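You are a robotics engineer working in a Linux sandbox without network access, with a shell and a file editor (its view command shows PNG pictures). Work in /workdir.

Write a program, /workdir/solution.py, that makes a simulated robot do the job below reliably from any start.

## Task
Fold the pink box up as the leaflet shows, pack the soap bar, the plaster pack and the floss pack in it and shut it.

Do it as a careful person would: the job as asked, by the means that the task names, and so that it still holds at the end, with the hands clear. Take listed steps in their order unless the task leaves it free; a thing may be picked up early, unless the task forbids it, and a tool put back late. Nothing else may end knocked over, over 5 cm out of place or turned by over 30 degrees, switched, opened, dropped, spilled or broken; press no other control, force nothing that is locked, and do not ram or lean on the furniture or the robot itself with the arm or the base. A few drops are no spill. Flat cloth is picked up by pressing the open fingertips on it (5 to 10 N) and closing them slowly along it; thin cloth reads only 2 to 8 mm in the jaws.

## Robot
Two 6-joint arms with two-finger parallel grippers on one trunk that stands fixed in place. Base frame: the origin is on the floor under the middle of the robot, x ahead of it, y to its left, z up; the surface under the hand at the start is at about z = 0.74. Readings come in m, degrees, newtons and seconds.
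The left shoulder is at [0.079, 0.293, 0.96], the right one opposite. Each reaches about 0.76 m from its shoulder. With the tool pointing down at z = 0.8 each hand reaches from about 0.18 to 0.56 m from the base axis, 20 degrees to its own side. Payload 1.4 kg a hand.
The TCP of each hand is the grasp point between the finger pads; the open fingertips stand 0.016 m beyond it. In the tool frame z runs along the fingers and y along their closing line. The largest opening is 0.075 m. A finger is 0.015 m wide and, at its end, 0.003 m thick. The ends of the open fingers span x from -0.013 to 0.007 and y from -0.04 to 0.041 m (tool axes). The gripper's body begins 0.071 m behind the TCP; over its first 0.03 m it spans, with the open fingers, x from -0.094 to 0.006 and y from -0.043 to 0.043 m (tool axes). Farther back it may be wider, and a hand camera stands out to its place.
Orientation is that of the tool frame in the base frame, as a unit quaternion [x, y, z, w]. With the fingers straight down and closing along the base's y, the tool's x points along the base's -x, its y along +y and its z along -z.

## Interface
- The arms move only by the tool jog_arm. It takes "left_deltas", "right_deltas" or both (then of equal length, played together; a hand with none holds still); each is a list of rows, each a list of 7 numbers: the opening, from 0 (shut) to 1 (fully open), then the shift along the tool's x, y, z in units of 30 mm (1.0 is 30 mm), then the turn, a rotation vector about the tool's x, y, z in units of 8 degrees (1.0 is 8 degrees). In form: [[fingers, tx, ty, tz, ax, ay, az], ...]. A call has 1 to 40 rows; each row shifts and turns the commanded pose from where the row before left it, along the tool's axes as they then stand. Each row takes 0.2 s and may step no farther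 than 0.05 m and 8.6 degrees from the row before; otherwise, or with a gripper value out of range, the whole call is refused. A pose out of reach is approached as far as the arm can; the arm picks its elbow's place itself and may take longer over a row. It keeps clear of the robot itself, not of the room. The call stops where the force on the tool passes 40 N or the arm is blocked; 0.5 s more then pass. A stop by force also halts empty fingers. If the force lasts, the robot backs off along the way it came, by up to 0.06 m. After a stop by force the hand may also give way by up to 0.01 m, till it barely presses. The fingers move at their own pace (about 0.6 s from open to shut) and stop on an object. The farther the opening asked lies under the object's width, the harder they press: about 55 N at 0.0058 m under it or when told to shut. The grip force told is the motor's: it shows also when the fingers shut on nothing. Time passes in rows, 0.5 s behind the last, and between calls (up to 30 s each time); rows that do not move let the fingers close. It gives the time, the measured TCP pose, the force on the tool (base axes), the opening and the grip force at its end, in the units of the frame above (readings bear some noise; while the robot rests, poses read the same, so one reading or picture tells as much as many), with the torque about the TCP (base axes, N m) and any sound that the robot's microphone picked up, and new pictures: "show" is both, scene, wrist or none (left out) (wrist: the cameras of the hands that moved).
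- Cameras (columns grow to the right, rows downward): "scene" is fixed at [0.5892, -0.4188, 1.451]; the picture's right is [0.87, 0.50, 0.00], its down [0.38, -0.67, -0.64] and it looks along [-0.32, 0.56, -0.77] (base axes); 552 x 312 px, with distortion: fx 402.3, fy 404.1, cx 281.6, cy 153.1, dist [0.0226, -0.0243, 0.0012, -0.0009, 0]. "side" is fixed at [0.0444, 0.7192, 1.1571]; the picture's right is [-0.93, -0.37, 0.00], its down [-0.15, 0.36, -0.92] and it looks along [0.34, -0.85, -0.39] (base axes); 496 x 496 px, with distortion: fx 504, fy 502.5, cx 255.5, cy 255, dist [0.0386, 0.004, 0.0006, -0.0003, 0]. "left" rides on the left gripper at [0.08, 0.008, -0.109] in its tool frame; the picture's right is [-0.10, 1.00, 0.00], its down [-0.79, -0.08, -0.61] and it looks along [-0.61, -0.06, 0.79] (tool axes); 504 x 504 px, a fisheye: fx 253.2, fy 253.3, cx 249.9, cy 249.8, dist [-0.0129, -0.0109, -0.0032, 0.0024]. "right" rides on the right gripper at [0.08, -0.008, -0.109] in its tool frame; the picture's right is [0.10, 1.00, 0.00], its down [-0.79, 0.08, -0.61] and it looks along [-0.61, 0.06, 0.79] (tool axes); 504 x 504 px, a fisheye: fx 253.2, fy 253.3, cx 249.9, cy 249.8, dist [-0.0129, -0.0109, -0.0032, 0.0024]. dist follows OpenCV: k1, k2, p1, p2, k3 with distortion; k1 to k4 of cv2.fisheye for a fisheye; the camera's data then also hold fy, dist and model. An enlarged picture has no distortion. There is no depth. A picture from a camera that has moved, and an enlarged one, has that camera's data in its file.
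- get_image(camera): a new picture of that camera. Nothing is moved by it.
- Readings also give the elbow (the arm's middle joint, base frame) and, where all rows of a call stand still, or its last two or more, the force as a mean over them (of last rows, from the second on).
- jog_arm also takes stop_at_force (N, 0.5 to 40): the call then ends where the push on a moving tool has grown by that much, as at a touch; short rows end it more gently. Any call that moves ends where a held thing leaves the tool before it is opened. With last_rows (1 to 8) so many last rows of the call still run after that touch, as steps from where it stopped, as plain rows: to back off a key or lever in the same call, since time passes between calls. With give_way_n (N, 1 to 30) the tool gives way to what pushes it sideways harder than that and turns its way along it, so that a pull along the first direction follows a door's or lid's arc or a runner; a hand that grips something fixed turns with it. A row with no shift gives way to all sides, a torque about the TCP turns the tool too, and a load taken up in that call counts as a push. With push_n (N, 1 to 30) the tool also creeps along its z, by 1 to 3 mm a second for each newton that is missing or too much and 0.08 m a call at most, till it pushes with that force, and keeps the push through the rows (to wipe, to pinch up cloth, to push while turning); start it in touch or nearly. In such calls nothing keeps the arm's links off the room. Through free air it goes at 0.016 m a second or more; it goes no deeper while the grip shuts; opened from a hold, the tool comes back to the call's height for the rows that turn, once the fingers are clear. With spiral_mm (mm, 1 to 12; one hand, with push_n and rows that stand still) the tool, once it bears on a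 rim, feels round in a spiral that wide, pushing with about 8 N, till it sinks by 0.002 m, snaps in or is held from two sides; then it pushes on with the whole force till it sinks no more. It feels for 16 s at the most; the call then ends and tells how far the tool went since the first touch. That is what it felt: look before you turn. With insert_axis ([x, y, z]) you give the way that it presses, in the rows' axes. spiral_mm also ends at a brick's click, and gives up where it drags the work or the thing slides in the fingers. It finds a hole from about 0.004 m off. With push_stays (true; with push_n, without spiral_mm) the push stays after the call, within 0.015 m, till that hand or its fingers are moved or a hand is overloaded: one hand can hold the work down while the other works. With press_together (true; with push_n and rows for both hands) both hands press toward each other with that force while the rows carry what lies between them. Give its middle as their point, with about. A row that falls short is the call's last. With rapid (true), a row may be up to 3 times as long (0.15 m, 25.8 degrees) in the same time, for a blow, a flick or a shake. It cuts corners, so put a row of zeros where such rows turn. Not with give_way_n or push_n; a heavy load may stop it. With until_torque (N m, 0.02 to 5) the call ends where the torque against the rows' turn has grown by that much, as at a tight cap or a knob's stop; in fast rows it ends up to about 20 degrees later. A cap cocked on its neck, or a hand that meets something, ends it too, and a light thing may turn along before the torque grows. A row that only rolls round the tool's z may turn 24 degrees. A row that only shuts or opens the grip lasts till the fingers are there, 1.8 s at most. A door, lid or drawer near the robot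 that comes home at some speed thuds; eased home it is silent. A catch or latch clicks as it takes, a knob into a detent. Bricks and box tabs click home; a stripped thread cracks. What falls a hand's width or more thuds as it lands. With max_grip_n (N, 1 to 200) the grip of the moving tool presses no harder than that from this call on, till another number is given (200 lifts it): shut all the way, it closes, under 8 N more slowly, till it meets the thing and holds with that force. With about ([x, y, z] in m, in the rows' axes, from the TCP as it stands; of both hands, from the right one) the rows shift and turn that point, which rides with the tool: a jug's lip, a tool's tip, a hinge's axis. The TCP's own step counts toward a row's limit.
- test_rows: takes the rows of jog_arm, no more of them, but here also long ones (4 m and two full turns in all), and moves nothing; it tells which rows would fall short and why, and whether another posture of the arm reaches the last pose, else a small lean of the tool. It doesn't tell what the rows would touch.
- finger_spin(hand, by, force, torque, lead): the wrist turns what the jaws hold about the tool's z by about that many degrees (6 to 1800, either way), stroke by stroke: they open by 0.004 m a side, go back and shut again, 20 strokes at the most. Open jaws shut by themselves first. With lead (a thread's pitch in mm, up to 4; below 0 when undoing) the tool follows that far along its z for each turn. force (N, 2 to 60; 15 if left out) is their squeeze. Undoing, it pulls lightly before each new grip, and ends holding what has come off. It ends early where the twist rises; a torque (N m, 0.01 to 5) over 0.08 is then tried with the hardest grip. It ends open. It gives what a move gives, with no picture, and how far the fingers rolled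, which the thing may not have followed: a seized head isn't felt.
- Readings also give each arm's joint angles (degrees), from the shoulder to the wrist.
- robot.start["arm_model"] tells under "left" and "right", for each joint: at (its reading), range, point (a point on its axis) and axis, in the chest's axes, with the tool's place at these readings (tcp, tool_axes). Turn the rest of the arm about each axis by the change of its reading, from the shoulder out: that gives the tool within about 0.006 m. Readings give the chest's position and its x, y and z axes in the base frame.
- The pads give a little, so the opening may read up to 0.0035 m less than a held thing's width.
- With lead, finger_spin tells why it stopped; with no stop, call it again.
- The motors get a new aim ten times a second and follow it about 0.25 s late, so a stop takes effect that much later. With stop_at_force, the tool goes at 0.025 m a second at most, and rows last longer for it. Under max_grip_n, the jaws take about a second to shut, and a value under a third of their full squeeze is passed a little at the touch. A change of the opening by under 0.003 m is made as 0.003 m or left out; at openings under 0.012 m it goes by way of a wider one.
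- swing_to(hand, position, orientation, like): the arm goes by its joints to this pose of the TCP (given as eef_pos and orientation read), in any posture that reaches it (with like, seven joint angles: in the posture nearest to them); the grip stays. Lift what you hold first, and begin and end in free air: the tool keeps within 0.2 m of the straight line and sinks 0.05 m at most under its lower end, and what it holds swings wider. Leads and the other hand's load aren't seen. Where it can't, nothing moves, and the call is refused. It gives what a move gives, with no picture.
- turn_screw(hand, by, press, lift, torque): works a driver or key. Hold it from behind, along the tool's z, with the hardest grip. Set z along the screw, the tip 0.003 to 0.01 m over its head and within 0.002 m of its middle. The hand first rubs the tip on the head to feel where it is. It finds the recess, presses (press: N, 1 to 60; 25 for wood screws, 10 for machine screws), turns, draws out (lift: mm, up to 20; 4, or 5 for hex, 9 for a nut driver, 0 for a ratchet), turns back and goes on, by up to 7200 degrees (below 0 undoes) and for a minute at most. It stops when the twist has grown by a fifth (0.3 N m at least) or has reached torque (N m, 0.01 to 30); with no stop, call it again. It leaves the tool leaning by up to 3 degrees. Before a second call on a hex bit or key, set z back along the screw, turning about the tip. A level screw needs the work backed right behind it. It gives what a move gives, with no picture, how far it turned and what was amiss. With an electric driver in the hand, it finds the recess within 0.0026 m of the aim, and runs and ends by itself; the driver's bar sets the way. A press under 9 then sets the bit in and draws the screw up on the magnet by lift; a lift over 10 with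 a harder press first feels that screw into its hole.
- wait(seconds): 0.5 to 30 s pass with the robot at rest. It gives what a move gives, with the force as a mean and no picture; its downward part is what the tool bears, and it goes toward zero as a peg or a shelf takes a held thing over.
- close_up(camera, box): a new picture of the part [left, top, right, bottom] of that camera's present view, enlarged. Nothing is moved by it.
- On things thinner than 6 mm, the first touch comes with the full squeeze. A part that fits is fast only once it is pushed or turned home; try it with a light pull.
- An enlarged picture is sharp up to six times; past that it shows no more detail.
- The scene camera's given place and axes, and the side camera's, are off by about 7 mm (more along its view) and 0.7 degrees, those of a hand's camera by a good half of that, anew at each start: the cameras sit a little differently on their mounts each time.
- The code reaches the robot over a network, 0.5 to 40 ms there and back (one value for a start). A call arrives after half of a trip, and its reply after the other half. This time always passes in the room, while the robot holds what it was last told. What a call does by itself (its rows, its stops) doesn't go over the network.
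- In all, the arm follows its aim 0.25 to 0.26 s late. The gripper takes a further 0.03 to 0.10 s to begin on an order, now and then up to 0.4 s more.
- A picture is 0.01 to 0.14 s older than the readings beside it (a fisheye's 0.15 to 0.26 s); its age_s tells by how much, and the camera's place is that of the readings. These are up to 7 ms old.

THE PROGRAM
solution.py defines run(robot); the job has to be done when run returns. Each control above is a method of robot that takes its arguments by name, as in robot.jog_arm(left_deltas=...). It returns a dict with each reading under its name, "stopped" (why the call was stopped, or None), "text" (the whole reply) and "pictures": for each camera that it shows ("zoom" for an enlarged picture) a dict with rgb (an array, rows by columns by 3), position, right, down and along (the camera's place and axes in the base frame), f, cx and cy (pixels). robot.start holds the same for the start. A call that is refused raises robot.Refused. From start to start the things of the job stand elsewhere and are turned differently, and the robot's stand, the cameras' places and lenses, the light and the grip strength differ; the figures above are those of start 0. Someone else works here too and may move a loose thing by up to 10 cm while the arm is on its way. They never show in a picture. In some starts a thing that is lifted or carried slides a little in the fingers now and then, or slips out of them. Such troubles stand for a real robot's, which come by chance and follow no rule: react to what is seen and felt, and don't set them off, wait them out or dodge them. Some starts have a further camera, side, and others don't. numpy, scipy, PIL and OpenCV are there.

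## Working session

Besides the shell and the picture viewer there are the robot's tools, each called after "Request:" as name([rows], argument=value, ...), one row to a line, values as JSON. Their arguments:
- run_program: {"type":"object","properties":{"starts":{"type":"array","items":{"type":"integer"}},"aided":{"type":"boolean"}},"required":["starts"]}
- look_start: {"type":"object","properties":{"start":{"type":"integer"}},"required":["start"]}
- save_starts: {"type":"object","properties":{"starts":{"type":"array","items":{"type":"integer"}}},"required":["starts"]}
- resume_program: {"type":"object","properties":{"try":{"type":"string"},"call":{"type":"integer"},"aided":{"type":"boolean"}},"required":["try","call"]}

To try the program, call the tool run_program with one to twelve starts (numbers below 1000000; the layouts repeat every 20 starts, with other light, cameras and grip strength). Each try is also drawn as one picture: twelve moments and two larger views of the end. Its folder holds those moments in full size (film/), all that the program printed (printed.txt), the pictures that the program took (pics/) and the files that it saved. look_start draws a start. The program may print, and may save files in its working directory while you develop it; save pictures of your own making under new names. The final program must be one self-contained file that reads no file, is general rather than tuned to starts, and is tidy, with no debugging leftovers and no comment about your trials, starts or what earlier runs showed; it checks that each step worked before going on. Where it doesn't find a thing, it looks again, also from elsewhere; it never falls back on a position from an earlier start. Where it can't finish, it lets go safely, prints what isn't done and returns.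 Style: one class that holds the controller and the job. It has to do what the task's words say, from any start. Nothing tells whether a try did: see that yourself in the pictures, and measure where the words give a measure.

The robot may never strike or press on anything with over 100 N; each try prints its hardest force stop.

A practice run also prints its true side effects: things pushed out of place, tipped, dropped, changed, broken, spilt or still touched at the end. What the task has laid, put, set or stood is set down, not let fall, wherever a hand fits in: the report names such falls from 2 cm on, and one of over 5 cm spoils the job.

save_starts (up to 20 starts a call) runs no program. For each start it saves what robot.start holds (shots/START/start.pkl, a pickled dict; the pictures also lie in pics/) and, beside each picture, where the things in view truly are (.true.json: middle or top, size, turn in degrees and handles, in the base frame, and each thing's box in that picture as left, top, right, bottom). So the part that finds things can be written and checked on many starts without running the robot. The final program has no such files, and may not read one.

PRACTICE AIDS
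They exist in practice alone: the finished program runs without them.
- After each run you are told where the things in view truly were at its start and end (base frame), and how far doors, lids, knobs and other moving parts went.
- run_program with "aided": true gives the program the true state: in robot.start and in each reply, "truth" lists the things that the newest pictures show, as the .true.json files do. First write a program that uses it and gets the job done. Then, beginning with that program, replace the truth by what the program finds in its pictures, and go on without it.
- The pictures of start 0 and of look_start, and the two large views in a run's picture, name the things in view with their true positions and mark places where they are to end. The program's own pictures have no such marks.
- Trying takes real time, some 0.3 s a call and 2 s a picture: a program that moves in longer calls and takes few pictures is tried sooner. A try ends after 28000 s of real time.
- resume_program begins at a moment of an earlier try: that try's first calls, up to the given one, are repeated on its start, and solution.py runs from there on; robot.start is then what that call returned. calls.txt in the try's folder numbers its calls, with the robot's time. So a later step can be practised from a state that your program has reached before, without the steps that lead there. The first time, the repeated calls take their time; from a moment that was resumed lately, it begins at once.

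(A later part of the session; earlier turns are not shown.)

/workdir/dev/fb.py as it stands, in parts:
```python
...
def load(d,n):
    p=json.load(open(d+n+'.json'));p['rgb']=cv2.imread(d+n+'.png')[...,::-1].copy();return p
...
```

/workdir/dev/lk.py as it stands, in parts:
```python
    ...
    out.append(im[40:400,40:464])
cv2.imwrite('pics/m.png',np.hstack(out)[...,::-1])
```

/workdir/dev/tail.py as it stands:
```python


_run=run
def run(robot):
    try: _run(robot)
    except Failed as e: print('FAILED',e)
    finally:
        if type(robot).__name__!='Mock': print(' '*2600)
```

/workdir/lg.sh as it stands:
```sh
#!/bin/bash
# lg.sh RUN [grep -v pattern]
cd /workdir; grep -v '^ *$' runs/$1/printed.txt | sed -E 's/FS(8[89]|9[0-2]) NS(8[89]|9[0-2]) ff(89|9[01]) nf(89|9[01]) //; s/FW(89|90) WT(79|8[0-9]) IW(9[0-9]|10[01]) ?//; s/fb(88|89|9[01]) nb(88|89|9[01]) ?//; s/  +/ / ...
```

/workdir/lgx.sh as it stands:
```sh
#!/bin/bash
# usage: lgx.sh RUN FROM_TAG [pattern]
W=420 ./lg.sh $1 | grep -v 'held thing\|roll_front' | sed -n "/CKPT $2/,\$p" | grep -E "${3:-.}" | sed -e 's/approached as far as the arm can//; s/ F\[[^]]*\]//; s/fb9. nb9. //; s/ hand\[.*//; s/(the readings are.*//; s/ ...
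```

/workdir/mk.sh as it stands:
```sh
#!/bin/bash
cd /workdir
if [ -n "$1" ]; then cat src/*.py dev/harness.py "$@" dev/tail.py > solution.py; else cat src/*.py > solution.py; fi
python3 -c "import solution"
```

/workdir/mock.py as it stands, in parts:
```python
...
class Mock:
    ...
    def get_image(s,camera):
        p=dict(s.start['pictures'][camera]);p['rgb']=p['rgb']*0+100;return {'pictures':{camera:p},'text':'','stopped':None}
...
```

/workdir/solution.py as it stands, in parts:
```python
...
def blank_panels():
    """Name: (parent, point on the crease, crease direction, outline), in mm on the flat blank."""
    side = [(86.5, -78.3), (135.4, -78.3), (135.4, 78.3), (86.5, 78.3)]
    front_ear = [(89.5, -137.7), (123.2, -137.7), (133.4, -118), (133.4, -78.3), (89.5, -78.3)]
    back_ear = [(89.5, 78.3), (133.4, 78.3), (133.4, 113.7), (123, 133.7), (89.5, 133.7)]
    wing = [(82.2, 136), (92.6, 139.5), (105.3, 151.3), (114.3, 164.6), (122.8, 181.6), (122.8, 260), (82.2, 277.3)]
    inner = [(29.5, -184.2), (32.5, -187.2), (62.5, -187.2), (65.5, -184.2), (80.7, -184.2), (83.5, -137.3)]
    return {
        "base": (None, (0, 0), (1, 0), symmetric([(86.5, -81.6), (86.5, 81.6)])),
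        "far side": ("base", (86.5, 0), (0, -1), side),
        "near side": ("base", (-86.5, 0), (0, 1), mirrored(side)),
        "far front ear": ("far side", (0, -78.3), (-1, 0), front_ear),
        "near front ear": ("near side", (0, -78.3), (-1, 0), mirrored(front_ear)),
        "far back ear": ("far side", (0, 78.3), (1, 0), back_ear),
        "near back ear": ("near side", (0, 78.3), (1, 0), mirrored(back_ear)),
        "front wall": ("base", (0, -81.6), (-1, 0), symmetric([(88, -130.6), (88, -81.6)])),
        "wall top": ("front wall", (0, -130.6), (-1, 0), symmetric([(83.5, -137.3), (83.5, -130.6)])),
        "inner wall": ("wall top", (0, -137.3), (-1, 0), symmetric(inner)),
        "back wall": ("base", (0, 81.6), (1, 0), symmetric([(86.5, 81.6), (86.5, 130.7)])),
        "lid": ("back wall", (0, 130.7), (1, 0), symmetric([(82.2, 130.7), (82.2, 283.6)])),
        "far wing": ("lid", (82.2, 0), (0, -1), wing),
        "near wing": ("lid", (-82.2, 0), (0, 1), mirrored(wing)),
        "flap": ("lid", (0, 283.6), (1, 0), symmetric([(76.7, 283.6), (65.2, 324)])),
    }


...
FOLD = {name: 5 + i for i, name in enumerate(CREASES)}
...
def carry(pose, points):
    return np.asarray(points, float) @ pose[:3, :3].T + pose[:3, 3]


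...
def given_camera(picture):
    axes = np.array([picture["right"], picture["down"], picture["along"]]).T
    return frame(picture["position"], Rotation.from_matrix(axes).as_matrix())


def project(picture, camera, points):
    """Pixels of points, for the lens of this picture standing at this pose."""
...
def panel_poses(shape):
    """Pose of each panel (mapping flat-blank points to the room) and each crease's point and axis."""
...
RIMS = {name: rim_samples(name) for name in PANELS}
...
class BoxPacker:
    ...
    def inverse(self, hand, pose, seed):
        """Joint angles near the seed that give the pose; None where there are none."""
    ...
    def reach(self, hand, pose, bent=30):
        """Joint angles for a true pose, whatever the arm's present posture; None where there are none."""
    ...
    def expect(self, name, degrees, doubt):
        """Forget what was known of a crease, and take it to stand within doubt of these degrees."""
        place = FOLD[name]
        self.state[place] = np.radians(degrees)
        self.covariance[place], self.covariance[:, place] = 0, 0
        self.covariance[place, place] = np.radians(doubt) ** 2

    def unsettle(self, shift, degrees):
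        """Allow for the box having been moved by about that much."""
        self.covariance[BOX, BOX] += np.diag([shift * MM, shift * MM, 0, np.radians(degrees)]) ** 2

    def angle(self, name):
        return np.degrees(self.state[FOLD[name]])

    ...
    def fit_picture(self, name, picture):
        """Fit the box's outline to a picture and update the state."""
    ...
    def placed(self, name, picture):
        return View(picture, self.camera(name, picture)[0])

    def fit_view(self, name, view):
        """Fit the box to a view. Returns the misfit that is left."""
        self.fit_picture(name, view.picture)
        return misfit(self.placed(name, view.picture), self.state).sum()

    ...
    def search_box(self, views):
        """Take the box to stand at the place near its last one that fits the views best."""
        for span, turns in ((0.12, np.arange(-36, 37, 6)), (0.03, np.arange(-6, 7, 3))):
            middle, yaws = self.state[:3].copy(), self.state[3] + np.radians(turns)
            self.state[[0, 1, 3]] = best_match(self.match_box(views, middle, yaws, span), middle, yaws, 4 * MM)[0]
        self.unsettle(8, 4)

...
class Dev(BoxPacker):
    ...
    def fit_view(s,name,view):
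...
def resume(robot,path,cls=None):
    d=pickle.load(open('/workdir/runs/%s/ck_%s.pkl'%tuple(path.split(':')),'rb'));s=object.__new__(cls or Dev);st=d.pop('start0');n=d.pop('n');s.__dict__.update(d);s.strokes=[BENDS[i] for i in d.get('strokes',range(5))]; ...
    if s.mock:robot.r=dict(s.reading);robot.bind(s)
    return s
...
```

Request:
run_program(starts=[185,186], aided=true)

```text
start 185: the program ran to its end; ended at 674 s after 450 calls; force stops 0; side effects: none; picture: runs/092_start185/film.png
truly, at the start (base frame, m): pink box middle [0.329, -0.015, 0.741], turned 7.0 degrees; soap bar middle [0.549, 0.208, 0.75], turned 98.0 degrees; pink box inside top [0.329, -0.014, 0.743], turned 7.0 degrees; plaster pack middle [0.529, 0.059, 0.749], turned -75.0 degrees; floss pack middle [0.548, -0.097, 0.749], turned -102.0 degrees; pink box front wall middle [0.342, -0.121, 0.741], turned to -0.0 degrees (shut 90.0, open 0.0); pink box wall top middle [0.345, -0.149, 0.741], turned to -0.0 degrees (shut 90.0, open 0.0); pink box right lid wing middle [0.403, 0.206, 0.741], turned to 0.0 degrees (shut 90.0, open 0.0); pink box lid middle [0.304, 0.19, 0.741], turned to 0.0 degrees (shut 90.0, open 0.0); pink box inner wall middle [0.349, -0.176, 0.741], turned to 0.0 degrees (shut 90.0, open 0.0); pink box back wall middle [0.316, 0.09, 0.741], turned to -0.0 degrees (shut 90.0, open 0.0); pink box left front ear middle [0.232, -0.136, 0.741], turned to -0.0 degrees (shut 90.0, open 0.0); pink box right back ear middle [0.426, 0.103, 0.741], turned to 0.0 degrees (shut 90.0, open 0.0); pink box left side middle [0.219, -0.029, 0.741], turned to 0.0 degrees (shut 90.0, open 0.0); pink box right front ear middle [0.452, -0.109, 0.741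], turned to -0.0 degrees (shut 90.0, open 0.0); pink box lid flap middle [0.292, 0.286, 0.741], turned to 0.0 degrees (shut 90.0, open 0.0)
truly, at the end (base frame, m): pink box middle [0.362, -0.052, 0.741], turned 6.0 degrees; soap bar middle [0.549, 0.208, 0.75], turned 98.0 degrees; pink box inside top [0.362, -0.05, 0.743], turned 6.0 degrees; plaster pack middle [0.529, 0.059, 0.749], turned -75.0 degrees; floss pack middle [0.548, -0.097, 0.749], turned -102.0 degrees; thread guard middle [0.287, -0.437, 0.762], turned 0.0 degrees; thread guard middle [0.373, -0.437, 0.756], turned 0.0 degrees; pink box lid flap middle [0.342, 0.159, 0.92], turned to 1.2 degrees (shut 90.0, open 0.0); guard board middle [0.33, -0.48, 0.752], turned -90.0 degrees; thread guard middle [0.287, -0.523, 0.762], turned 0.0 degrees; thread guard middle [0.373, -0.523, 0.756], turned 0.0 degrees; spare wheel middle [0.49, -0.42, 0.752], turned 0.0 degrees; pink box lid middle [0.347, 0.107, 0.839], turned to 14.3 degrees (shut 90.0, open 0.0); pink box left lid wing middle [0.246, 0.099, 0.842], turned to 0.1 degrees (shut 90.0, open 0.0); pink box wall top middle [0.37, -0.13, 0.791], turned to 81.1 degrees (shut 90.0, open 0.0); spare wheel middle [0.49, -0.545, 0.752], turned 0.0 degrees
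truly, parts that move: pink box front wall turns from 90 (shut) to 0 (open) degrees: -0 at the start, -0.1 to 90.7 on the way, 89.5 at the end; pink box wall top turns from 90 (shut) to 0 (open) degrees: -0 at the start, -0.2 to 81.5 on the way, 81.1 at the end; pink box right lid wing turns from 90 (shut) to 0 (open) degrees: 0 at the start, 0 to 0.2 on the way, 0.2 at the end; pink box lid turns from 90 (shut) to 0 (open) degrees: 0 at the start, -0.6 to 32.4 on the way, 14.3 at the end; pink box inner wall turns from 90 (shut) to 0 (open) degrees: 0 at the start, 0 to 127.1 on the way, 97.9 at the end; pink box back wall turns from 90 (shut) to 0 (open) degrees: -0 at the start, -1.7 to 90.6 on the way, 42.8 at the end; pink box left front ear turns from 90 (shut) to 0 (open) degrees: -0 at the start, -5.1 to 166.7 on the way, 89.6 at the end; pink box right back ear turns from 90 (shut) to 0 (open) degrees: 0 at the start, -3.7 to 163.2 on the way, 92.7 at the end

start 186: the program ran to its end; ended at 734 s after 486 calls; force stops 1, the hardest at 40 N; side effects: none; picture: runs/092_start186/film.png
truly, at the start (base frame, m): pink box middle [0.288, 0.081, 0.741], turned 23.0 degrees; soap bar middle [0.502, 0.191, 0.75], turned -96.0 degrees; pink box inside top [0.287, 0.083, 0.743], turned 23.0 degrees; plaster pack middle [0.505, 0.039, 0.749], turned -98.0 degrees; floss pack middle [0.453, -0.12, 0.749], turned -66.0 degrees; pink box right back ear middle [0.347, 0.222, 0.741], turned to 0.0 degrees (shut 90.0, open 0.0); pink box inner wall middle [0.352, -0.067, 0.741], turned to -0.0 degrees (shut 90.0, open 0.0); pink box wall top middle [0.341, -0.042, 0.741], turned to -0.0 degrees (shut 90.0, open 0.0); pink box front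 wall middle [0.33, -0.016, 0.741], turned to -0.0 degrees (shut 90.0, open 0.0); pink box back wall middle [0.245, 0.179, 0.741], turned to -0.0 degrees (shut 90.0, open 0.0); pink box left front ear middle [0.229, -0.061, 0.741], turned to -0.0 degrees (shut 90.0, open 0.0); pink box right lid wing middle [0.297, 0.315, 0.741], turned to 0.0 degrees (shut 90.0, open 0.0); pink box right side middle [0.39, 0.126, 0.741], turned to 0.0 degrees (shut 90.0, open 0.0); pink box lid middle [0.205, 0.271, 0.741], turned to -0.0 degrees (shut 90.0, open 0.0); pink box right front ear middle [0.432, 0.027, 0.741], turned to -0.0 degrees (shut 90.0, open 0.0); pink box left side middle [0.186, 0.037, 0.741], turned to 0.0 degrees (shut 90.0, open 0.0)
truly, at the end (base frame, m): pink box middle [0.346, -0.051, 0.741], turned 3.0 degrees; soap bar middle [0.504, 0.191, 0.75], turned -93.0 degrees; pink box inside top [0.346, -0.049, 0.743], turned 3.0 degrees; plaster pack middle [0.505, 0.039, 0.749], turned -98.0 degrees; floss pack middle [0.515, -0.116, 0.749], turned -75.0 degrees; thread guard middle [0.323, -0.387, 0.756], turned 0.0 degrees; thread guard middle [0.237, -0.387, 0.762], turned 0.0 degrees; thread guard middle [0.323, -0.473, 0.756], turned 0.0 degrees; guard board middle [0.28, -0.43, 0.752], turned -90.0 degrees; pink box lid flap middle [0.333, 0.162, 0.918], turned to 1.3 degrees (shut 90.0, open 0.0); thread guard middle [0.237, -0.473, 0.762], turned 0.0 degrees; spare wheel middle [0.44, -0.37, 0.752], turned 0.0 degrees; spare wheel middle [0.44, -0.495, 0.752], turned 0.0 degrees; pink box lid middle [0.336, 0.109, 0.838], turned to 13.2 degrees (shut 90.0, open 0.0); pink box left lid wing middle [0.236, 0.105, 0.841], turned to 0.0 degrees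 (shut 90.0, open 0.0); pink box wall top middle [0.351, -0.13, 0.791], turned to 80.3 degrees (shut 90.0, open 0.0)
truly, parts that move: pink box right back ear turns from 90 (shut) to 0 (open) degrees: 0 at the start, -1.7 to 164.5 on the way, 93.7 at the end; pink box inner wall turns from 90 (shut) to 0 (open) degrees: -0 at the start, -0.1 to 126.1 on the way, 98.8 at the end; pink box wall top turns from 90 (shut) to 0 (open) degrees: -0 at the start, -0.1 to 82.2 on the way, 80.3 at the end; pink box front wall turns from 90 (shut) to 0 (open) degrees: -0 at the start, -0.1 to 90.7 on the way, 89.5 at the end; pink box back wall turns from 90 (shut) to 0 (open) degrees: -0 at the start, -1.6 to 90.7 on the way, 42.8 at the end; pink box left front ear turns from 90 (shut) to 0 (open) degrees: -0 at the start, -2.7 to 163.9 on the way, 89.6 at the end; pink box right lid wing turns from 90 (shut) to 0 (open) degrees: 0 at the start, 0 to 0.1 on the way, 0.1 at the end; pink box right side turns from 90 (shut) to 0 (open) degrees: 0 at the start, 0 to 135.2 on the way, 90.2 at the end
```

```bash
cd /workdir && for n in 185 186; do C=200 ./lgx.sh 092_start$n ears | head -50; echo; done
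```

```text
433.4 #284 CKPT ears: box(376 -30 1.0) FS80 NS80 ff94 nf95 fb93 nb93
 look #287 right pinch_lift: m[5] err[-5.5 4. 0. ] 1.1 ff-3 nf-4 fb-4
 look #305 right start_fold: m[6] err[-3.9 3.6 0. ] 0.7 ff-3 nf-3 fb-3 WT+4 IW-4
 look #308 right pinch_lift: m[5] err[-3.9 3.6 0. ] 0.8 ff-3 nf-3 fb-3 WT+3 IW-3
 look #326 right start_fold: m[6] err[-4.2 3.5 0. ] 0.8 ff-2 nf-3 fb-3 WT+5 IW-7
 look #329 left grip_wall: m[12] err[-5.9 3.7 0. ] 1.3 ff-2 nf-3 fb-2 WT+5 IW-7
511.8 #334 PEEK held: L[-88.7 43.1 18.7] box(380 -31 1.0) FS80 NS92 ff94 nf95 IW16
 look #352 right hook_inner_wall: m[19] err[-8.1 3.1 0. ] 0.5 ff-2 nf-2
535.6 #354 PEEK hooked: L[-91.2 43.1 18.7] box(381 -30 2.0) FS80 NS92 ff94 nf95 FW14 WT1 IW54
561.6 #377 PEEK rolled: L[-83.2 40.1 22.9] box(382 -30 1.0) FS86 NS92 ff90 nf92 FW90 WT30 IW126
562.3 #378 let_go: L[-83.2 40.1 22.9] box(382 -30 1.0) FS87 NS92 ff90 nf92 FW90 WT32 IW126
563.4 #379 jaws: L[-83.4 40.1 22.6] box(382 -30 1.0) FS87 NS88 ff90 nf90 FW90 WT36 IW125
574.8 #388 insist: R[-60.6 -79.3 16. ] box(385 -30 0.0) heard: click, click
 look #396 right lock_front: m[0] err[-7.2 2.6 0. ] 1.0
585.3 #398 PEEK locked: L[-87.8 61.7 59.7] box(385 -28 0.0) 
585.3 #398 CKPT front: box(385 -28 0.0) 
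 shift to [360. -50. 6.]
 look #406 right grip_wall: m[9] err[-6.6 2.1 0. ] 1.0 nb-5
 look #416 right make_room: m[17] err[-5.4 0.2 0. ] 0.2 nb-5
609.1 #416 shifted: box(366 -50 6.0) 
609.1 #418 PEEK shifted: L[-22.1 443.8 222.3] box(366 -50 6.0) 
 look #422 right grip_wall: m[3] err[-5.2 -0.9 0. ] 0.3 nb-5
648.6 #437 held: L[0.6 60.2 89.1] box(364 -52 6.0) BW91 LID32 FL1
 find_box #450 err[-5.6 3.5 0. ] 0.4 nb-4 BW-47
674.3 #450 CKPT back: box(362 -52 6.0) BW91 LID14 FL1
DONE

494.0 #323 CKPT ears: box(349 -30 5.0) FS79 NS80 ff97 nf94 fb94 nb95
 look #326 right pinch_lift: m[6] err[-6.4 0.8 0. ] -0.8 ff-6 nf-6 fb-4 nb-3
 look #344 right start_fold: m[9] err[-5.1 -0.3 0. ] -1.0 ff-5 nf-5 fb-3 nb-3 WT+5 IW-5
 look #347 right pinch_lift: m[6] err[-5.2 -0.4 0. ] -1.0 ff-6 nf-5 fb-3 nb-3 WT+4 IW-5
 look #363 right start_fold: m[10] err[-5.1 -0. 0. ] -0.9 ff-5 nf-4 fb-3 nb-3 WT+7 IW-9
 look #366 left grip_wall: m[13] err[-5.9 -0.1 0. ] -0.6 ff-5 nf-4 fb-3 nb-3 WT+7 IW-8
572.1 #372 PEEK held: L[-82.2 46.9 18.7] box(355 -29 5.0) FS79 NS92 ff96 nf94 IW18
 look #392 right hook_inner_wall: m[23] err[-8.6 1.3 0. ] 0.2 ff-5 nf-4 fb-3 nb-2
598.1 #394 PEEK hooked: L[-84.8 46. 18.7] box(355 -29 5.0) FS79 NS92 ff96 nf94 FW15 WT1 IW54
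622.7 #417 PEEK rolled: L[-84.8 46.8 18.6] box(355 -28 5.0) FS86 NS92 ff90 nf92 FW90 WT30 IW126
624.8 #418 let_go: L[-81.9 41. 23. ] box(355 -28 5.0) FS87 NS92 ff90 nf92 FW90 WT34 IW125
625.8 #419 jaws: L[-83.4 43.6 22.2] box(355 -28 5.0) FS87 NS88 ff90 nf90 FW90 WT35 IW125
627.1 #420 let_go: L[-81.8 68.2 59.1] box(355 -28 5.0) FS87 NS88 ff90 nf90 FW90 WT36 IW125
627.1 #422 PEEK let go: L[-81.8 68.2 59.1] box(355 -28 5.0) FS87 NS88 ff90 nf90 FW90 WT36 IW125
636.7 #428 insist: R[-64.2 -76.8 20.2] box(357 -26 4.0) heard: click, click
 look #436 right lock_front: m[0] err[-7.2 -0.7 0. ] -0.6 fb-3 nb-4
647.9 #438 PEEK locked: L[-80.3 65.9 59.1] box(353 -23 7.0) 
647.9 #438 CKPT front: box(353 -23 7.0) 
 shift to [340. -50. 2.]
 look #442 right grip_wall: m[15] err[-6.3 -1.4 0. ] -0.6 fb-3 nb-4
 look #452 right make_room: m[17] err[-5.3 -2.9 0. ] -0.6 fb-3 nb-4
668.6 #452 shifted: box(346 -48 3.0) 
668.6 #454 PEEK shifted: L[-32.2 444.2 222.2] box(346 -48 3.0) 
 look #458 right grip_wall: m[3] err[-5.5 -4.2 0. ] -0.4 fb-3 nb-5
707.7 #473 held: L[1.9 59.5 91.4] box(346 -51 4.0) BW91 LID30
 find_box #486 err[-5.8 0.7 0. ] 0.1 fb-3 nb-4 BW-46
734.0 #486 CKPT back: box(346 -51 3.0) BW91 LID13 FL1
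DONE
```

```bash
cd /workdir && cat > dev/ear.py <<'E'
import sys,json,pickle,numpy as np,cv2
sys.path.insert(0,'/workdir')
from solution import *
def pic(run,n):
    d=json.load(open(f'runs/{run}/pics/{n}.json'));d['rgb']=cv2.imread(f'runs/{run}/pics/{n}.png')[...,::-1].copy()
    return d
out=[]
for spec in sys.argv[1:]:
    run,n,ck=spec.split(':');p=pic(run,n);hand=n.split('_')[1]
    if 'f' not in p:print(p.keys())
    d=pickle.load(open('runs/%s/ck_%s.pkl'%(run.replace('091','092'),ck),'rb'));s=object.__new__(BoxPacker);s.__dict__.update(d)
    tool=given_camera(p)@np.linalg.inv(s.mount[hand]);j=s.reach(hand,tool,10);s.joints[hand]=s.inverse(hand,tool,j)
    s.search_box([s.placed(hand,p)])
    s.fit_picture(hand,p)
    for e in('near back ear','far back ear'):s.expect(e,88,10)
    s.unsettle(2,1);m=s.fit_view(hand,s.placed(hand,p))
    print(spec,'m%.3f'%m,s.state[[0,1,3]]*[1000,1000,57.3],{k:round(s.angle(k)) for k in('near back ear','far back ear','near side')},np.degrees(np.sqrt(s.covariance[FOLD['near back ear'],FOLD['near back ear']])).round(1))
    v=s.placed(hand,p);im=p['rgb'].copy()
    for name,pose in panel_poses(s.state)[0].items():
        for u in project(v.picture,v.camera,carry(pose,RIMS[name][0])):cv2.circle(im,tuple(int(round(x)) for x in u),0,(0,255,0),-1)
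    out.append(im)
while len(out)%3:out.append(out[0]*0)
cv2.imwrite('pics/m.png',np.vstack([np.hstack(out[i:i+3]) for i in range(0,len(out),3)])[...,::-1])
E
cat runs/091_start185/pics/455_right.json | head -c 600; python3 dev/ear.py 091_start185:393_left:ears 091_start185:455_right:front 091_start185:464_right:front 091_start186:387_left:ears 091_start186:456_right:front 091_start186:465_right:front
```

```text
{"position": [0.3344, -0.1178, 0.9611], "right": [-0.1021, 0.9945, 0.023], "down": [0.9746, 0.0954, 0.203], "along": [0.1997, 0.0431, -0.9789], "f": 253.2, "cx": 249.9, "cy": 249.8, "fy": 253.3, "dist": [-0.0129, -0.0109, -0.0032, 0.0024], "model": "fisheye", "age_s": 0.193}091_start185:393_left:ears m0.010 [370.2 -30.2   1.5] {'near back ear': 88, 'far back ear': 89, 'near side': 80} 10.0
091_start185:455_right:front m0.008 [373.5  -9.    3.3] {'near back ear': 84, 'far back ear': 91, 'near side': 89} 9.0
091_start185:464_right:front m0.008 [375.3 -10.7   3.4] {'near back ear': 73, 'far back ear': 88, 'near side': 89} 3.2
091_start186:387_left:ears m0.011 [349.9 -33.5   4.4] {'near back ear': 88, 'far back ear': 90, 'near side': 79} 10.0
091_start186:456_right:front m0.000 [353.1 -25.7   5.4] {'near back ear': 85, 'far back ear': 88, 'near side': 89} 9.4
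091_start186:465_right:front m0.014 [354.4 -23.4   5.3] {'near back ear': 75, 'far back ear': 88, 'near side': 89} 3.2
```

```bash
cd /workdir; ls runs/092_start185/pics | grep left.png | tail -12 | tr '\n' ' '; ls runs/092_start186/pics | grep left.png | tail -12 | tr '\n' ' '; awk '$2>480 && $2<642' runs/091_start185/calls.txt | sed 's/ s jog_arm//' | tr '\n' ';' | head -c 2500
```

```text
269_left.png 273_left.png 305_left.png 309_left.png 369_left.png 374_left.png 394_left.png 417_left.png 422_left.png 438_left.png 458_left.png 487_left.png 313_left.png 317_left.png 347_left.png 351_left.png 409_left.png 415_left.png 437_left.png 460_left.png 465_left.png 481_left.png 497_left.png 526_left.png 310 483.4;311 488.9;312 491.4;313 494.4 s wait;314 495.6;315 498.1 s wait;316 499.5;317 501.0 s wait;318 502.1;319 503.1;320 504.4;321 506.6;322 507.6 s wait;323 507.6 s get_image;324 509.5;325 510.5 s wait;326 510.5 s get_image;327 511.4;328 512.1;329 512.9;330 513.6;331 517.3;332 522.9;333 524.6;334 527.6 s wait;335 529.3;336 531.8 s wait;337 533.3;338 534.8 s wait;339 536.6;340 537.5;341 538.9;342 539.6;343 540.3 s swing_to;344 542.5;345 543.5 s wait;346 543.5 s get_image;347 544.4;348 545.1 s swing_to;349 546.7;350 547.7 s wait;351 547.7 s get_image;352 549.0;353 549.7;354 551.8;355 554.8;356 557.5;357 558.3;358 560.0;359 561.5;360 562.6;361 563.8;362 565.1;363 566.2;364 567.4;365 568.5;366 569.2;367 570.1;368 570.9;369 571.6;370 574.1 s wait;371 577.4;372 578.4 s wait;373 578.4 s get_image;374 581.8;375 583.1;376 584.2;377 585.1;378 586.1;379 587.0;380 587.7;381 588.6;382 589.6;383 590.5;384 591.2;385 591.9;386 592.7;387 593.4;388 596.7;389 598.4;390 599.7;391 601.1;392 601.8;393 602.7;394 603.6;395 604.4;396 605.8;397 607.1;398 607.9;399 610.0;400 612.0;401 612.9;402 615.8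;403 619.3;404 621.8 s wait;405 623.9;406 624.9;407 625.8;408 626.9;409 628.4;410 629.4 s wait;411 629.5 s get_image;412 631.0;413 631.7 s swing_to;414 635.1;415 635.9;416 636.6 s swing_to;417 640.2;418 641.2 s wait;419 641.2 s get_image;
```

```bash
cd /workdir && python3 - <<'E'
import cv2,numpy as np
def g(r,n): return cv2.resize(cv2.imread(f'/workdir/runs/092_start{r}/pics/{n}_left.png')[100:340,130:410],None,fx=1.4,fy=1.4)
a=[g(185,n) for n in ('374','394','417','422')];b=[g(186,n) for n in ('415','437','460','465')]
cv2.imwrite('/workdir/pics/m.png',np.vstack([np.hstack(a),np.hstack(b)]))
E
```

```text
(no output)
```

View /workdir/pics/m.png

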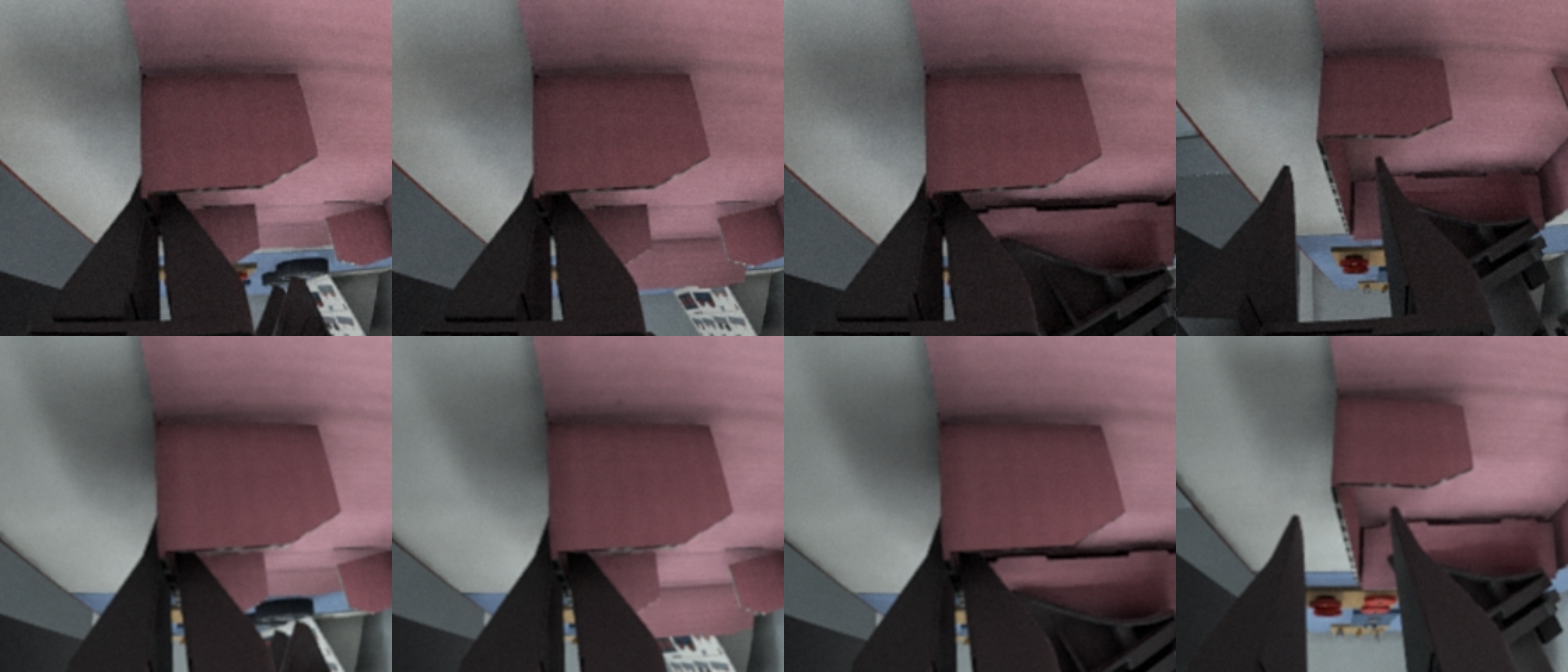

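```bash
cd /workdir && cat > solution.py <<'E'
def run(robot):
    r=robot.start
    print({k:r[k] for k in ('time','left_eef_pos','left_orientation','left_width','right_eef_pos','right_width','stopped')})
    for c in ('left','right','scene'):
        t=robot.get_image(camera=c).get('truth',[])
        print([(x['name'][9:],x['now']) for x in t if 'back ear' in x['name']],[(x['centre'],x['yaw'],x['tilt']) for x in t if x['name']=='pink box'])
E
```

```text
(no output)
```

Request:
resume_program(try="091_start185", call=399, aided=true)

```text
start 185: the program ran to its end; ended at 610 s after 3 calls; force stops 0; side effects: postbox front is still touched; postbox inner is still touched; picture: runs/093_start185/film.png
truly, at the start (base frame, m): pink box middle [0.329, -0.015, 0.741], turned 7.0 degrees; soap bar middle [0.549, 0.208, 0.75], turned 98.0 degrees; pink box inside top [0.329, -0.014, 0.743], turned 7.0 degrees; plaster pack middle [0.529, 0.059, 0.749], turned -75.0 degrees; floss pack middle [0.548, -0.097, 0.749], turned -102.0 degrees; pink box front wall middle [0.342, -0.121, 0.741], turned to -0.0 degrees (shut 90.0, open 0.0); pink box wall top middle [0.345, -0.149, 0.741], turned to -0.0 degrees (shut 90.0, open 0.0); pink box right lid wing middle [0.403, 0.206, 0.741], turned to 0.0 degrees (shut 90.0, open 0.0); pink box lid middle [0.304, 0.19, 0.741], turned to 0.0 degrees (shut 90.0, open 0.0); pink box inner wall middle [0.349, -0.176, 0.741], turned to 0.0 degrees (shut 90.0, open 0.0); pink box back wall middle [0.316, 0.09, 0.741], turned to -0.0 degrees (shut 90.0, open 0.0); pink box left front ear middle [0.232, -0.136, 0.741], turned to -0.0 degrees (shut 90.0, open 0.0); pink box right back ear middle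 [0.426, 0.103, 0.741], turned to 0.0 degrees (shut 90.0, open 0.0); pink box left side middle [0.219, -0.029, 0.741], turned to 0.0 degrees (shut 90.0, open 0.0); pink box right front ear middle [0.452, -0.109, 0.741], turned to -0.0 degrees (shut 90.0, open 0.0); pink box lid flap middle [0.292, 0.286, 0.741], turned to 0.0 degrees (shut 90.0, open 0.0)
truly, at the end (base frame, m): pink box middle [0.385, -0.033, 0.742], turned 1.0 degrees; soap bar middle [0.549, 0.208, 0.75], turned 98.0 degrees; pink box inside top [0.385, -0.031, 0.744], turned 1.0 degrees; plaster pack middle [0.529, 0.059, 0.749], turned -75.0 degrees; floss pack middle [0.548, -0.097, 0.749], turned -102.0 degrees; pink box left front ear middle [0.328, -0.112, 0.769], turned to 89.8 degrees (shut 90.0, open 0.0); pink box left back ear middle [0.323, 0.051, 0.767], turned to 76.2 degrees (shut 90.0, open 0.0); pink box inner wall middle [0.386, -0.103, 0.773], turned to 121.7 degrees (shut 90.0, open 0.0); pink box wall top middle [0.386, -0.111, 0.795], turned to 44.5 degrees (shut 90.0, open 0.0); pink box front wall middle [0.386, -0.114, 0.768], turned to 90.3 degrees (shut 90.0, open 0.0); pink box left side middle [0.297, -0.034, 0.767], turned to 87.4 degrees (shut 90.0, open 0.0); pink box back wall middle [0.384, 0.073, 0.742], turned to 0.5 degrees (shut 90.0, open 0.0); pink box left lid wing middle [0.281, 0.176, 0.742], turned to 0.0 degrees (shut 90.0, open 0.0); pink box right back ear middle [0.444, 0.045, 0.767], turned to 93.6 degrees (shut 90.0, open 0.0); pink box right side middle [0.473, -0.031, 0.767], turned to 87.4 degrees (shut 90.0, open 0.0); pink box lid middle [0.382, 0.174, 0.742], turned to -0.0 degrees (shut 90.0, open 0.0)
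truly, parts that move: pink box front wall turns from 90 (shut) to 0 (open) degrees: -0 at the start, -0.1 to 90.6 on the way, 90.3 at the end; pink box wall top turns from 90 (shut) to 0 (open) degrees: -0 at the start, -0.3 to 44.5 on the way, 44.5 at the end; pink box right lid wing turns from 90 (shut) to 0 (open) degrees: 0 at the start, 0 to 0 on the way, 0 at the end; pink box lid turns from 90 (shut) to 0 (open) degrees: 0 at the start, 0 to 0.1 on the way, -0 at the end; pink box inner wall turns from 90 (shut) to 0 (open) degrees: 0 at the start, 0 to 126.4 on the way, 121.7 at the end; pink box back wall turns from 90 (shut) to 0 (open) degrees: -0 at the start, -0.4 to 0.5 on the way, 0.5 at the end; pink box left front ear turns from 90 (shut) to 0 (open) degrees: -0 at the start, -5.1 to 165.6 on the way, 89.8 at the end; pink box right back ear turns from 90 (shut) to 0 (open) degrees: 0 at the start, -2.8 to 164.9 on the way, 93.6 at the end
{'time': 610.0, 'left_eef_pos': [0.2891, 0.0323, 0.8149], 'left_orientation': [0.669, 0.683, -0.214, 0.201], 'left_width': 0.0363, 'right_eef_pos': [0.3305, -0.1064, 0.7843], 'right_width': 0.015, 'stopped': 'stopped in row 4 (right hand): the held thing left the tool; the commanded pose is now the measured one'}
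[('left back ear', 76.2), ('right back ear', 93.6)] [([0.385, -0.033, 0.742], 1.0, 1)]
[('left back ear', 76.2), ('right back ear', 93.6)] [([0.385, -0.033, 0.742], 1.0, 1)]
[('left back ear', 76.2), ('right back ear', 93.6)] [([0.385, -0.033, 0.742], 1.0, 1)]
```

Request:
resume_program(try="091_start185", call=409, aided=true)

```text
start 185: the program ran to its end; ended at 628 s after 3 calls; force stops 0; side effects: none; picture: runs/094_start185/film.png
truly, at the start (base frame, m): pink box middle [0.329, -0.015, 0.741], turned 7.0 degrees; soap bar middle [0.549, 0.208, 0.75], turned 98.0 degrees; pink box inside top [0.329, -0.014, 0.743], turned 7.0 degrees; plaster pack middle [0.529, 0.059, 0.749], turned -75.0 degrees; floss pack middle [0.548, -0.097, 0.749], turned -102.0 degrees; pink box front wall middle [0.342, -0.121, 0.741], turned to -0.0 degrees (shut 90.0, open 0.0); pink box wall top middle [0.345, -0.149, 0.741], turned to -0.0 degrees (shut 90.0, open 0.0); pink box right lid wing middle [0.403, 0.206, 0.741], turned to 0.0 degrees (shut 90.0, open 0.0); pink box lid middle [0.304, 0.19, 0.741], turned to 0.0 degrees (shut 90.0, open 0.0); pink box inner wall middle [0.349, -0.176, 0.741], turned to 0.0 degrees (shut 90.0, open 0.0); pink box back wall middle [0.316, 0.09, 0.741], turned to -0.0 degrees (shut 90.0, open 0.0); pink box left front ear middle [0.232, -0.136, 0.741], turned to -0.0 degrees (shut 90.0, open 0.0); pink box right back ear middle [0.426, 0.103, 0.741], turned to 0.0 degrees (shut 90.0, open 0.0); pink box left side middle [0.219, -0.029, 0.741], turned to 0.0 degrees (shut 90.0, open 0.0); pink box right front ear middle [0.452, -0.109, 0.741], turned to -0.0 degrees (shut 90.0, open 0.0); pink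 box lid flap middle [0.292, 0.286, 0.741], turned to 0.0 degrees (shut 90.0, open 0.0)
truly, at the end (base frame, m): pink box middle [0.381, -0.011, 0.742], turned 2.0 degrees; soap bar middle [0.549, 0.208, 0.75], turned 98.0 degrees; pink box inside top [0.381, -0.01, 0.743], turned 2.0 degrees; plaster pack middle [0.529, 0.059, 0.749], turned -75.0 degrees; floss pack middle [0.548, -0.097, 0.749], turned -102.0 degrees; pink box wall top middle [0.385, -0.09, 0.791], turned to 82.1 degrees (shut 90.0, open 0.0); pink box left back ear middle [0.318, 0.071, 0.766], turned to 76.3 degrees (shut 90.0, open 0.0); pink box front wall middle [0.385, -0.093, 0.766], turned to 89.5 degrees (shut 90.0, open 0.0); pink box inner wall middle [0.384, -0.086, 0.767], turned to 96.9 degrees (shut 90.0, open 0.0); pink box left front ear middle [0.327, -0.092, 0.767], turned to 89.6 degrees (shut 90.0, open 0.0); pink box left side middle [0.294, -0.015, 0.766], turned to 88.9 degrees (shut 90.0, open 0.0); pink box right front ear middle [0.442, -0.087, 0.767], turned to 89.6 degrees (shut 90.0, open 0.0); pink box back wall middle [0.377, 0.095, 0.742], turned to -0.0 degrees (shut 90.0, open 0.0); pink box right back ear middle [0.438, 0.068, 0.766], turned to 93.5 degrees (shut 90.0, open 0.0); pink box right side middle [0.468, -0.008, 0.766], turned to 88.9 degrees (shut 90.0, open 0.0); pink box left lid wing middle [0.272, 0.195, 0.742], turned to 0.0 degrees (shut 90.0, open 0.0)
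truly, parts that move: pink box front wall turns from 90 (shut) to 0 (open) degrees: -0 at the start, -0 to 90.5 on the way, 89.5 at the end; pink box wall top turns from 90 (shut) to 0 (open) degrees: -0 at the start, -0 to 82.7 on the way, 82.1 at the end; pink box right lid wing turns from 90 (shut) to 0 (open) degrees: 0 at the start, 0 to 0 on the way, 0 at the end; pink box lid turns from 90 (shut) to 0 (open) degrees: 0 at the start, -0.3 to 0.1 on the way, 0 at the end; pink box inner wall turns from 90 (shut) to 0 (open) degrees: 0 at the start, 0 to 123.3 on the way, 96.9 at the end; pink box back wall turns from 90 (shut) to 0 (open) degrees: -0 at the start, -1.1 to 0.5 on the way, -0 at the end; pink box left front ear turns from 90 (shut) to 0 (open) degrees: -0 at the start, -0 to 90.7 on the way, 89.6 at the end; pink box right back ear turns from 90 (shut) to 0 (open) degrees: 0 at the start, 0 to 93.6 on the way, 93.5 at the end
{'time': 628.4, 'left_eef_pos': [0.2892, 0.0323, 0.815], 'left_orientation': [0.669, 0.683, -0.214, 0.201], 'left_width': 0.0363, 'right_eef_pos': [0.3577, -0.1115, 0.8278], 'right_width': 0.075, 'stopped': None}
[('left back ear', 76.3), ('right back ear', 93.5)] [([0.381, -0.011, 0.742], 2.0, 0)]
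[('left back ear', 76.3), ('right back ear', 93.5)] [([0.381, -0.011, 0.742], 2.0, 0)]
[('left back ear', 76.3), ('right back ear', 93.5)] [([0.381, -0.011, 0.742], 2.0, 0)]
```

Request:
resume_program(try="091_start185", call=373, aided=true)

```text
start 185: the program ran to its end; ended at 578 s after 3 calls; force stops 0; side effects: postbox left side is still touched; picture: runs/095_start185/film.png
truly, at the start (base frame, m): pink box middle [0.329, -0.015, 0.741], turned 7.0 degrees; soap bar middle [0.549, 0.208, 0.75], turned 98.0 degrees; pink box inside top [0.329, -0.014, 0.743], turned 7.0 degrees; plaster pack middle [0.529, 0.059, 0.749], turned -75.0 degrees; floss pack middle [0.548, -0.097, 0.749], turned -102.0 degrees; pink box front wall middle [0.342, -0.121, 0.741], turned to -0.0 degrees (shut 90.0, open 0.0); pink box wall top middle [0.345, -0.149, 0.741], turned to -0.0 degrees (shut 90.0, open 0.0); pink box right lid wing middle [0.403, 0.206, 0.741], turned to 0.0 degrees (shut 90.0, open 0.0); pink box lid middle [0.304, 0.19, 0.741], turned to 0.0 degrees (shut 90.0, open 0.0); pink box inner wall middle [0.349, -0.176, 0.741], turned to 0.0 degrees (shut 90.0, open 0.0); pink box back wall middle [0.316, 0.09, 0.741], turned to -0.0 degrees (shut 90.0, open 0.0); pink box left front ear middle [0.232, -0.136, 0.741], turned to -0.0 degrees (shut 90.0, open 0.0); pink box right back ear middle [0.426, 0.103, 0.741], turned to 0.0 degrees (shut 90.0, open 0.0); pink box left side middle [0.219, -0.029, 0.741], turned to 0.0 degrees (shut 90.0, open 0.0); pink box right front ear middle [0.452, -0.109, 0.741], turned to -0.0 degrees (shut 90.0, open 0.0); pink box lid flap middle [0.292, 0.286, 0.741], turned to 0.0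 degrees (shut 90.0, open 0.0)
truly, at the end (base frame, m): pink box middle [0.383, -0.033, 0.741], turned 1.0 degrees; soap bar middle [0.549, 0.208, 0.75], turned 98.0 degrees; pink box inside top [0.383, -0.032, 0.743], turned 1.0 degrees; plaster pack middle [0.529, 0.059, 0.749], turned -75.0 degrees; floss pack middle [0.548, -0.097, 0.749], turned -102.0 degrees; pink box left back ear middle [0.323, 0.042, 0.765], turned to 94.0 degrees (shut 90.0, open 0.0); pink box left side middle [0.297, -0.034, 0.766], turned to 92.0 degrees (shut 90.0, open 0.0); pink box inner wall middle [0.384, -0.177, 0.779], turned to 54.1 degrees (shut 90.0, open 0.0); pink box wall top middle [0.384, -0.166, 0.755], turned to 1.1 degrees (shut 90.0, open 0.0); pink box back wall middle [0.381, 0.073, 0.741], turned to 0.0 degrees (shut 90.0, open 0.0); pink box front wall middle [0.384, -0.139, 0.748], turned to 15.0 degrees (shut 90.0, open 0.0); pink box left front ear middle [0.327, -0.11, 0.765], turned to 94.1 degrees (shut 90.0, open 0.0); pink box right front ear middle [0.446, -0.109, 0.771], turned to 93.3 degrees (shut 90.0, open 0.0); pink box right back ear middle [0.446, 0.044, 0.771], turned to 93.6 degrees (shut 90.0, open 0.0); pink box left lid wing middle [0.279, 0.176, 0.742], turned to 0.0 degrees (shut 90.0, open 0.0); pink box lid middle [0.38, 0.174, 0.742], turned to -0.0 degrees (shut 90.0, open 0.0)
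truly, parts that move: pink box front wall turns from 90 (shut) to 0 (open) degrees: -0 at the start, -0.1 to 33.6 on the way, 15 at the end; pink box wall top turns from 90 (shut) to 0 (open) degrees: -0 at the start, -0.3 to 13.1 on the way, 1.1 at the end; pink box right lid wing turns from 90 (shut) to 0 (open) degrees: 0 at the start, 0 to 0 on the way, 0 at the end; pink box lid turns from 90 (shut) to 0 (open) degrees: 0 at the start, 0 to 0.1 on the way, -0 at the end; pink box inner wall turns from 90 (shut) to 0 (open) degrees: 0 at the start, 0 to 101.2 on the way, 54.1 at the end; pink box back wall turns from 90 (shut) to 0 (open) degrees: -0 at the start, -0.4 to 0.2 on the way, 0 at the end; pink box left front ear turns from 90 (shut) to 0 (open) degrees: -0 at the start, -5.1 to 165.6 on the way, 94.1 at the end; pink box right back ear turns from 90 (shut) to 0 (open) degrees: 0 at the start, -2.8 to 164.9 on the way, 93.6 at the end
{'time': 578.4, 'left_eef_pos': [0.287, 0.0023, 0.7806], 'left_orientation': [0.669, 0.677, -0.22, 0.213], 'left_width': 0.0023, 'right_eef_pos': [0.3617, -0.1947, 0.8527], 'right_width': 0.0, 'stopped': None}
[('left back ear', 94.0), ('right back ear', 93.6)] [([0.383, -0.033, 0.741], 1.0, 0)]
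[('left back ear', 94.0), ('right back ear', 93.6)] [([0.383, -0.033, 0.741], 1.0, 0)]
[('left back ear', 94.0), ('right back ear', 93.6)] [([0.383, -0.033, 0.741], 1.0, 0)]
```

Request:
resume_program(try="091_start185", call=394, aided=true)

```text
start 185: the program ran to its end; ended at 604 s after 3 calls; force stops 0; side effects: postbox front is still touched; postbox inner is still touched; postbox left side is still touched; picture: runs/096_start185/film.png
truly, at the start (base frame, m): pink box middle [0.329, -0.015, 0.741], turned 7.0 degrees; soap bar middle [0.549, 0.208, 0.75], turned 98.0 degrees; pink box inside top [0.329, -0.014, 0.743], turned 7.0 degrees; plaster pack middle [0.529, 0.059, 0.749], turned -75.0 degrees; floss pack middle [0.548, -0.097, 0.749], turned -102.0 degrees; pink box front wall middle [0.342, -0.121, 0.741], turned to -0.0 degrees (shut 90.0, open 0.0); pink box wall top middle [0.345, -0.149, 0.741], turned to -0.0 degrees (shut 90.0, open 0.0); pink box right lid wing middle [0.403, 0.206, 0.741], turned to 0.0 degrees (shut 90.0, open 0.0); pink box lid middle [0.304, 0.19, 0.741], turned to 0.0 degrees (shut 90.0, open 0.0); pink box inner wall middle [0.349, -0.176, 0.741], turned to 0.0 degrees (shut 90.0, open 0.0); pink box back wall middle [0.316, 0.09, 0.741], turned to -0.0 degrees (shut 90.0, open 0.0); pink box left front ear middle [0.232, -0.136, 0.741], turned to -0.0 degrees (shut 90.0, open 0.0); pink box right back ear middle [0.426, 0.103, 0.741], turned to 0.0 degrees (shut 90.0, open 0.0); pink box left side middle [0.219, -0.029, 0.741], turned to 0.0 degrees (shut 90.0, open 0.0); pink box right front ear middle [0.452, -0.109, 0.741], turned to -0.0 degrees (shut 90.0, open 0.0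); pink box lid flap middle [0.292, 0.286, 0.741], turned to 0.0 degrees (shut 90.0, open 0.0)
truly, at the end (base frame, m): pink box middle [0.384, -0.033, 0.741], turned 1.0 degrees; soap bar middle [0.549, 0.208, 0.75], turned 98.0 degrees; pink box inside top [0.384, -0.032, 0.743], turned 1.0 degrees; plaster pack middle [0.529, 0.059, 0.749], turned -75.0 degrees; floss pack middle [0.548, -0.097, 0.749], turned -102.0 degrees; pink box left front ear middle [0.328, -0.111, 0.765], turned to 92.0 degrees (shut 90.0, open 0.0); pink box left back ear middle [0.325, 0.043, 0.765], turned to 94.0 degrees (shut 90.0, open 0.0); pink box left side middle [0.298, -0.034, 0.766], turned to 92.0 degrees (shut 90.0, open 0.0); pink box wall top middle [0.384, -0.113, 0.794], turned to 29.6 degrees (shut 90.0, open 0.0); pink box inner wall middle [0.384, -0.101, 0.774], turned to 126.4 degrees (shut 90.0, open 0.0); pink box front wall middle [0.384, -0.115, 0.766], turned to 90.5 degrees (shut 90.0, open 0.0); pink box back wall middle [0.383, 0.073, 0.742], turned to -0.0 degrees (shut 90.0, open 0.0); pink box right back ear middle [0.444, 0.044, 0.768], turned to 93.6 degrees (shut 90.0, open 0.0); pink box right side middle [0.472, -0.032, 0.766], turned to 86.5 degrees (shut 90.0, open 0.0); pink box left lid wing middle [0.281, 0.176, 0.742], turned to 0.0 degrees (shut 90.0, open 0.0); pink box lid middle [0.382, 0.174, 0.742], turned to 0.0 degrees (shut 90.0, open 0.0)
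truly, parts that move: pink box front wall turns from 90 (shut) to 0 (open) degrees: -0 at the start, -0 to 90.6 on the way, 90.5 at the end; pink box wall top turns from 90 (shut) to 0 (open) degrees: -0 at the start, -0 to 29.6 on the way, 29.6 at the end; pink box right lid wing turns from 90 (shut) to 0 (open) degrees: 0 at the start, 0 to 0 on the way, 0 at the end; pink box lid turns from 90 (shut) to 0 (open) degrees: 0 at the start, 0 to 0 on the way, 0 at the end; pink box inner wall turns from 90 (shut) to 0 (open) degrees: 0 at the start, 0 to 126.4 on the way, 126.4 at the end; pink box back wall turns from 90 (shut) to 0 (open) degrees: -0 at the start, -0 to 0.5 on the way, -0 at the end; pink box left front ear turns from 90 (shut) to 0 (open) degrees: -0 at the start, -0 to 94.1 on the way, 92 at the end; pink box right back ear turns from 90 (shut) to 0 (open) degrees: 0 at the start, 0 to 93.6 on the way, 93.6 at the end
{'time': 603.6, 'left_eef_pos': [0.2933, -0.0007, 0.7852], 'left_orientation': [0.67, 0.673, -0.217, 0.226], 'left_width': 0.0023, 'right_eef_pos': [0.3322, -0.1074, 0.7857], 'right_width': 0.0171, 'stopped': None}
[('left back ear', 94.0), ('right back ear', 93.6)] [([0.384, -0.033, 0.741], 1.0, 0)]
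[('left back ear', 94.0), ('right back ear', 93.6)] [([0.384, -0.033, 0.741], 1.0, 0)]
[('left back ear', 94.0), ('right back ear', 93.6)] [([0.384, -0.033, 0.741], 1.0, 0)]
```

```bash
cd /workdir && ./mk.sh; python3 dev/ear.py 091_start185:474_right:front 091_start185:478_right:front 091_start186:476_right:front 091_start186:480_right:front 091_start185:416_right:ears 091_start186:411_right:ears; ls runs/092_start185/pics | grep right.png | tail -8 | tr '\n' ' '; ls runs/092_start186/pics | grep right.png | tail -8 | tr '\n' ' '
```

```text
091_start185:474_right:front m0.016 [360.20730153 -50.49928563   5.83341488] {'near back ear': 74, 'far back ear': 88, 'near side': 89} 3.3
091_start185:478_right:front m0.001 [359.18067318 -51.5636542    6.23817406] {'near back ear': 88, 'far back ear': 88, 'near side': 89} 10.0
091_start186:476_right:front m0.017 [341.23377893 -63.09193413   2.14255481] {'near back ear': 73, 'far back ear': 88, 'near side': 89} 3.1
091_start186:480_right:front m0.003 [339.59666586 -64.5686587    2.60550731] {'near back ear': 76, 'far back ear': 88, 'near side': 89} 6.0
091_start185:416_right:ears m0.092 [379.5225865  -30.15562172   1.39222861] {'near back ear': 88, 'far back ear': 93, 'near side': 80} 10.0
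091_start186:411_right:ears m0.099 [357.16323507 -31.61097175   4.4245441 ] {'near back ear': 88, 'far back ear': 94, 'near side': 79} 10.0
347_right.png 366_right.png 393_right.png 437_right.png 447_right.png 457_right.png 463_right.png 489_right.png 389_right.png 406_right.png 436_right.png 480_right.png 486_right.png 496_right.png 502_right.png 528_right.png 
```

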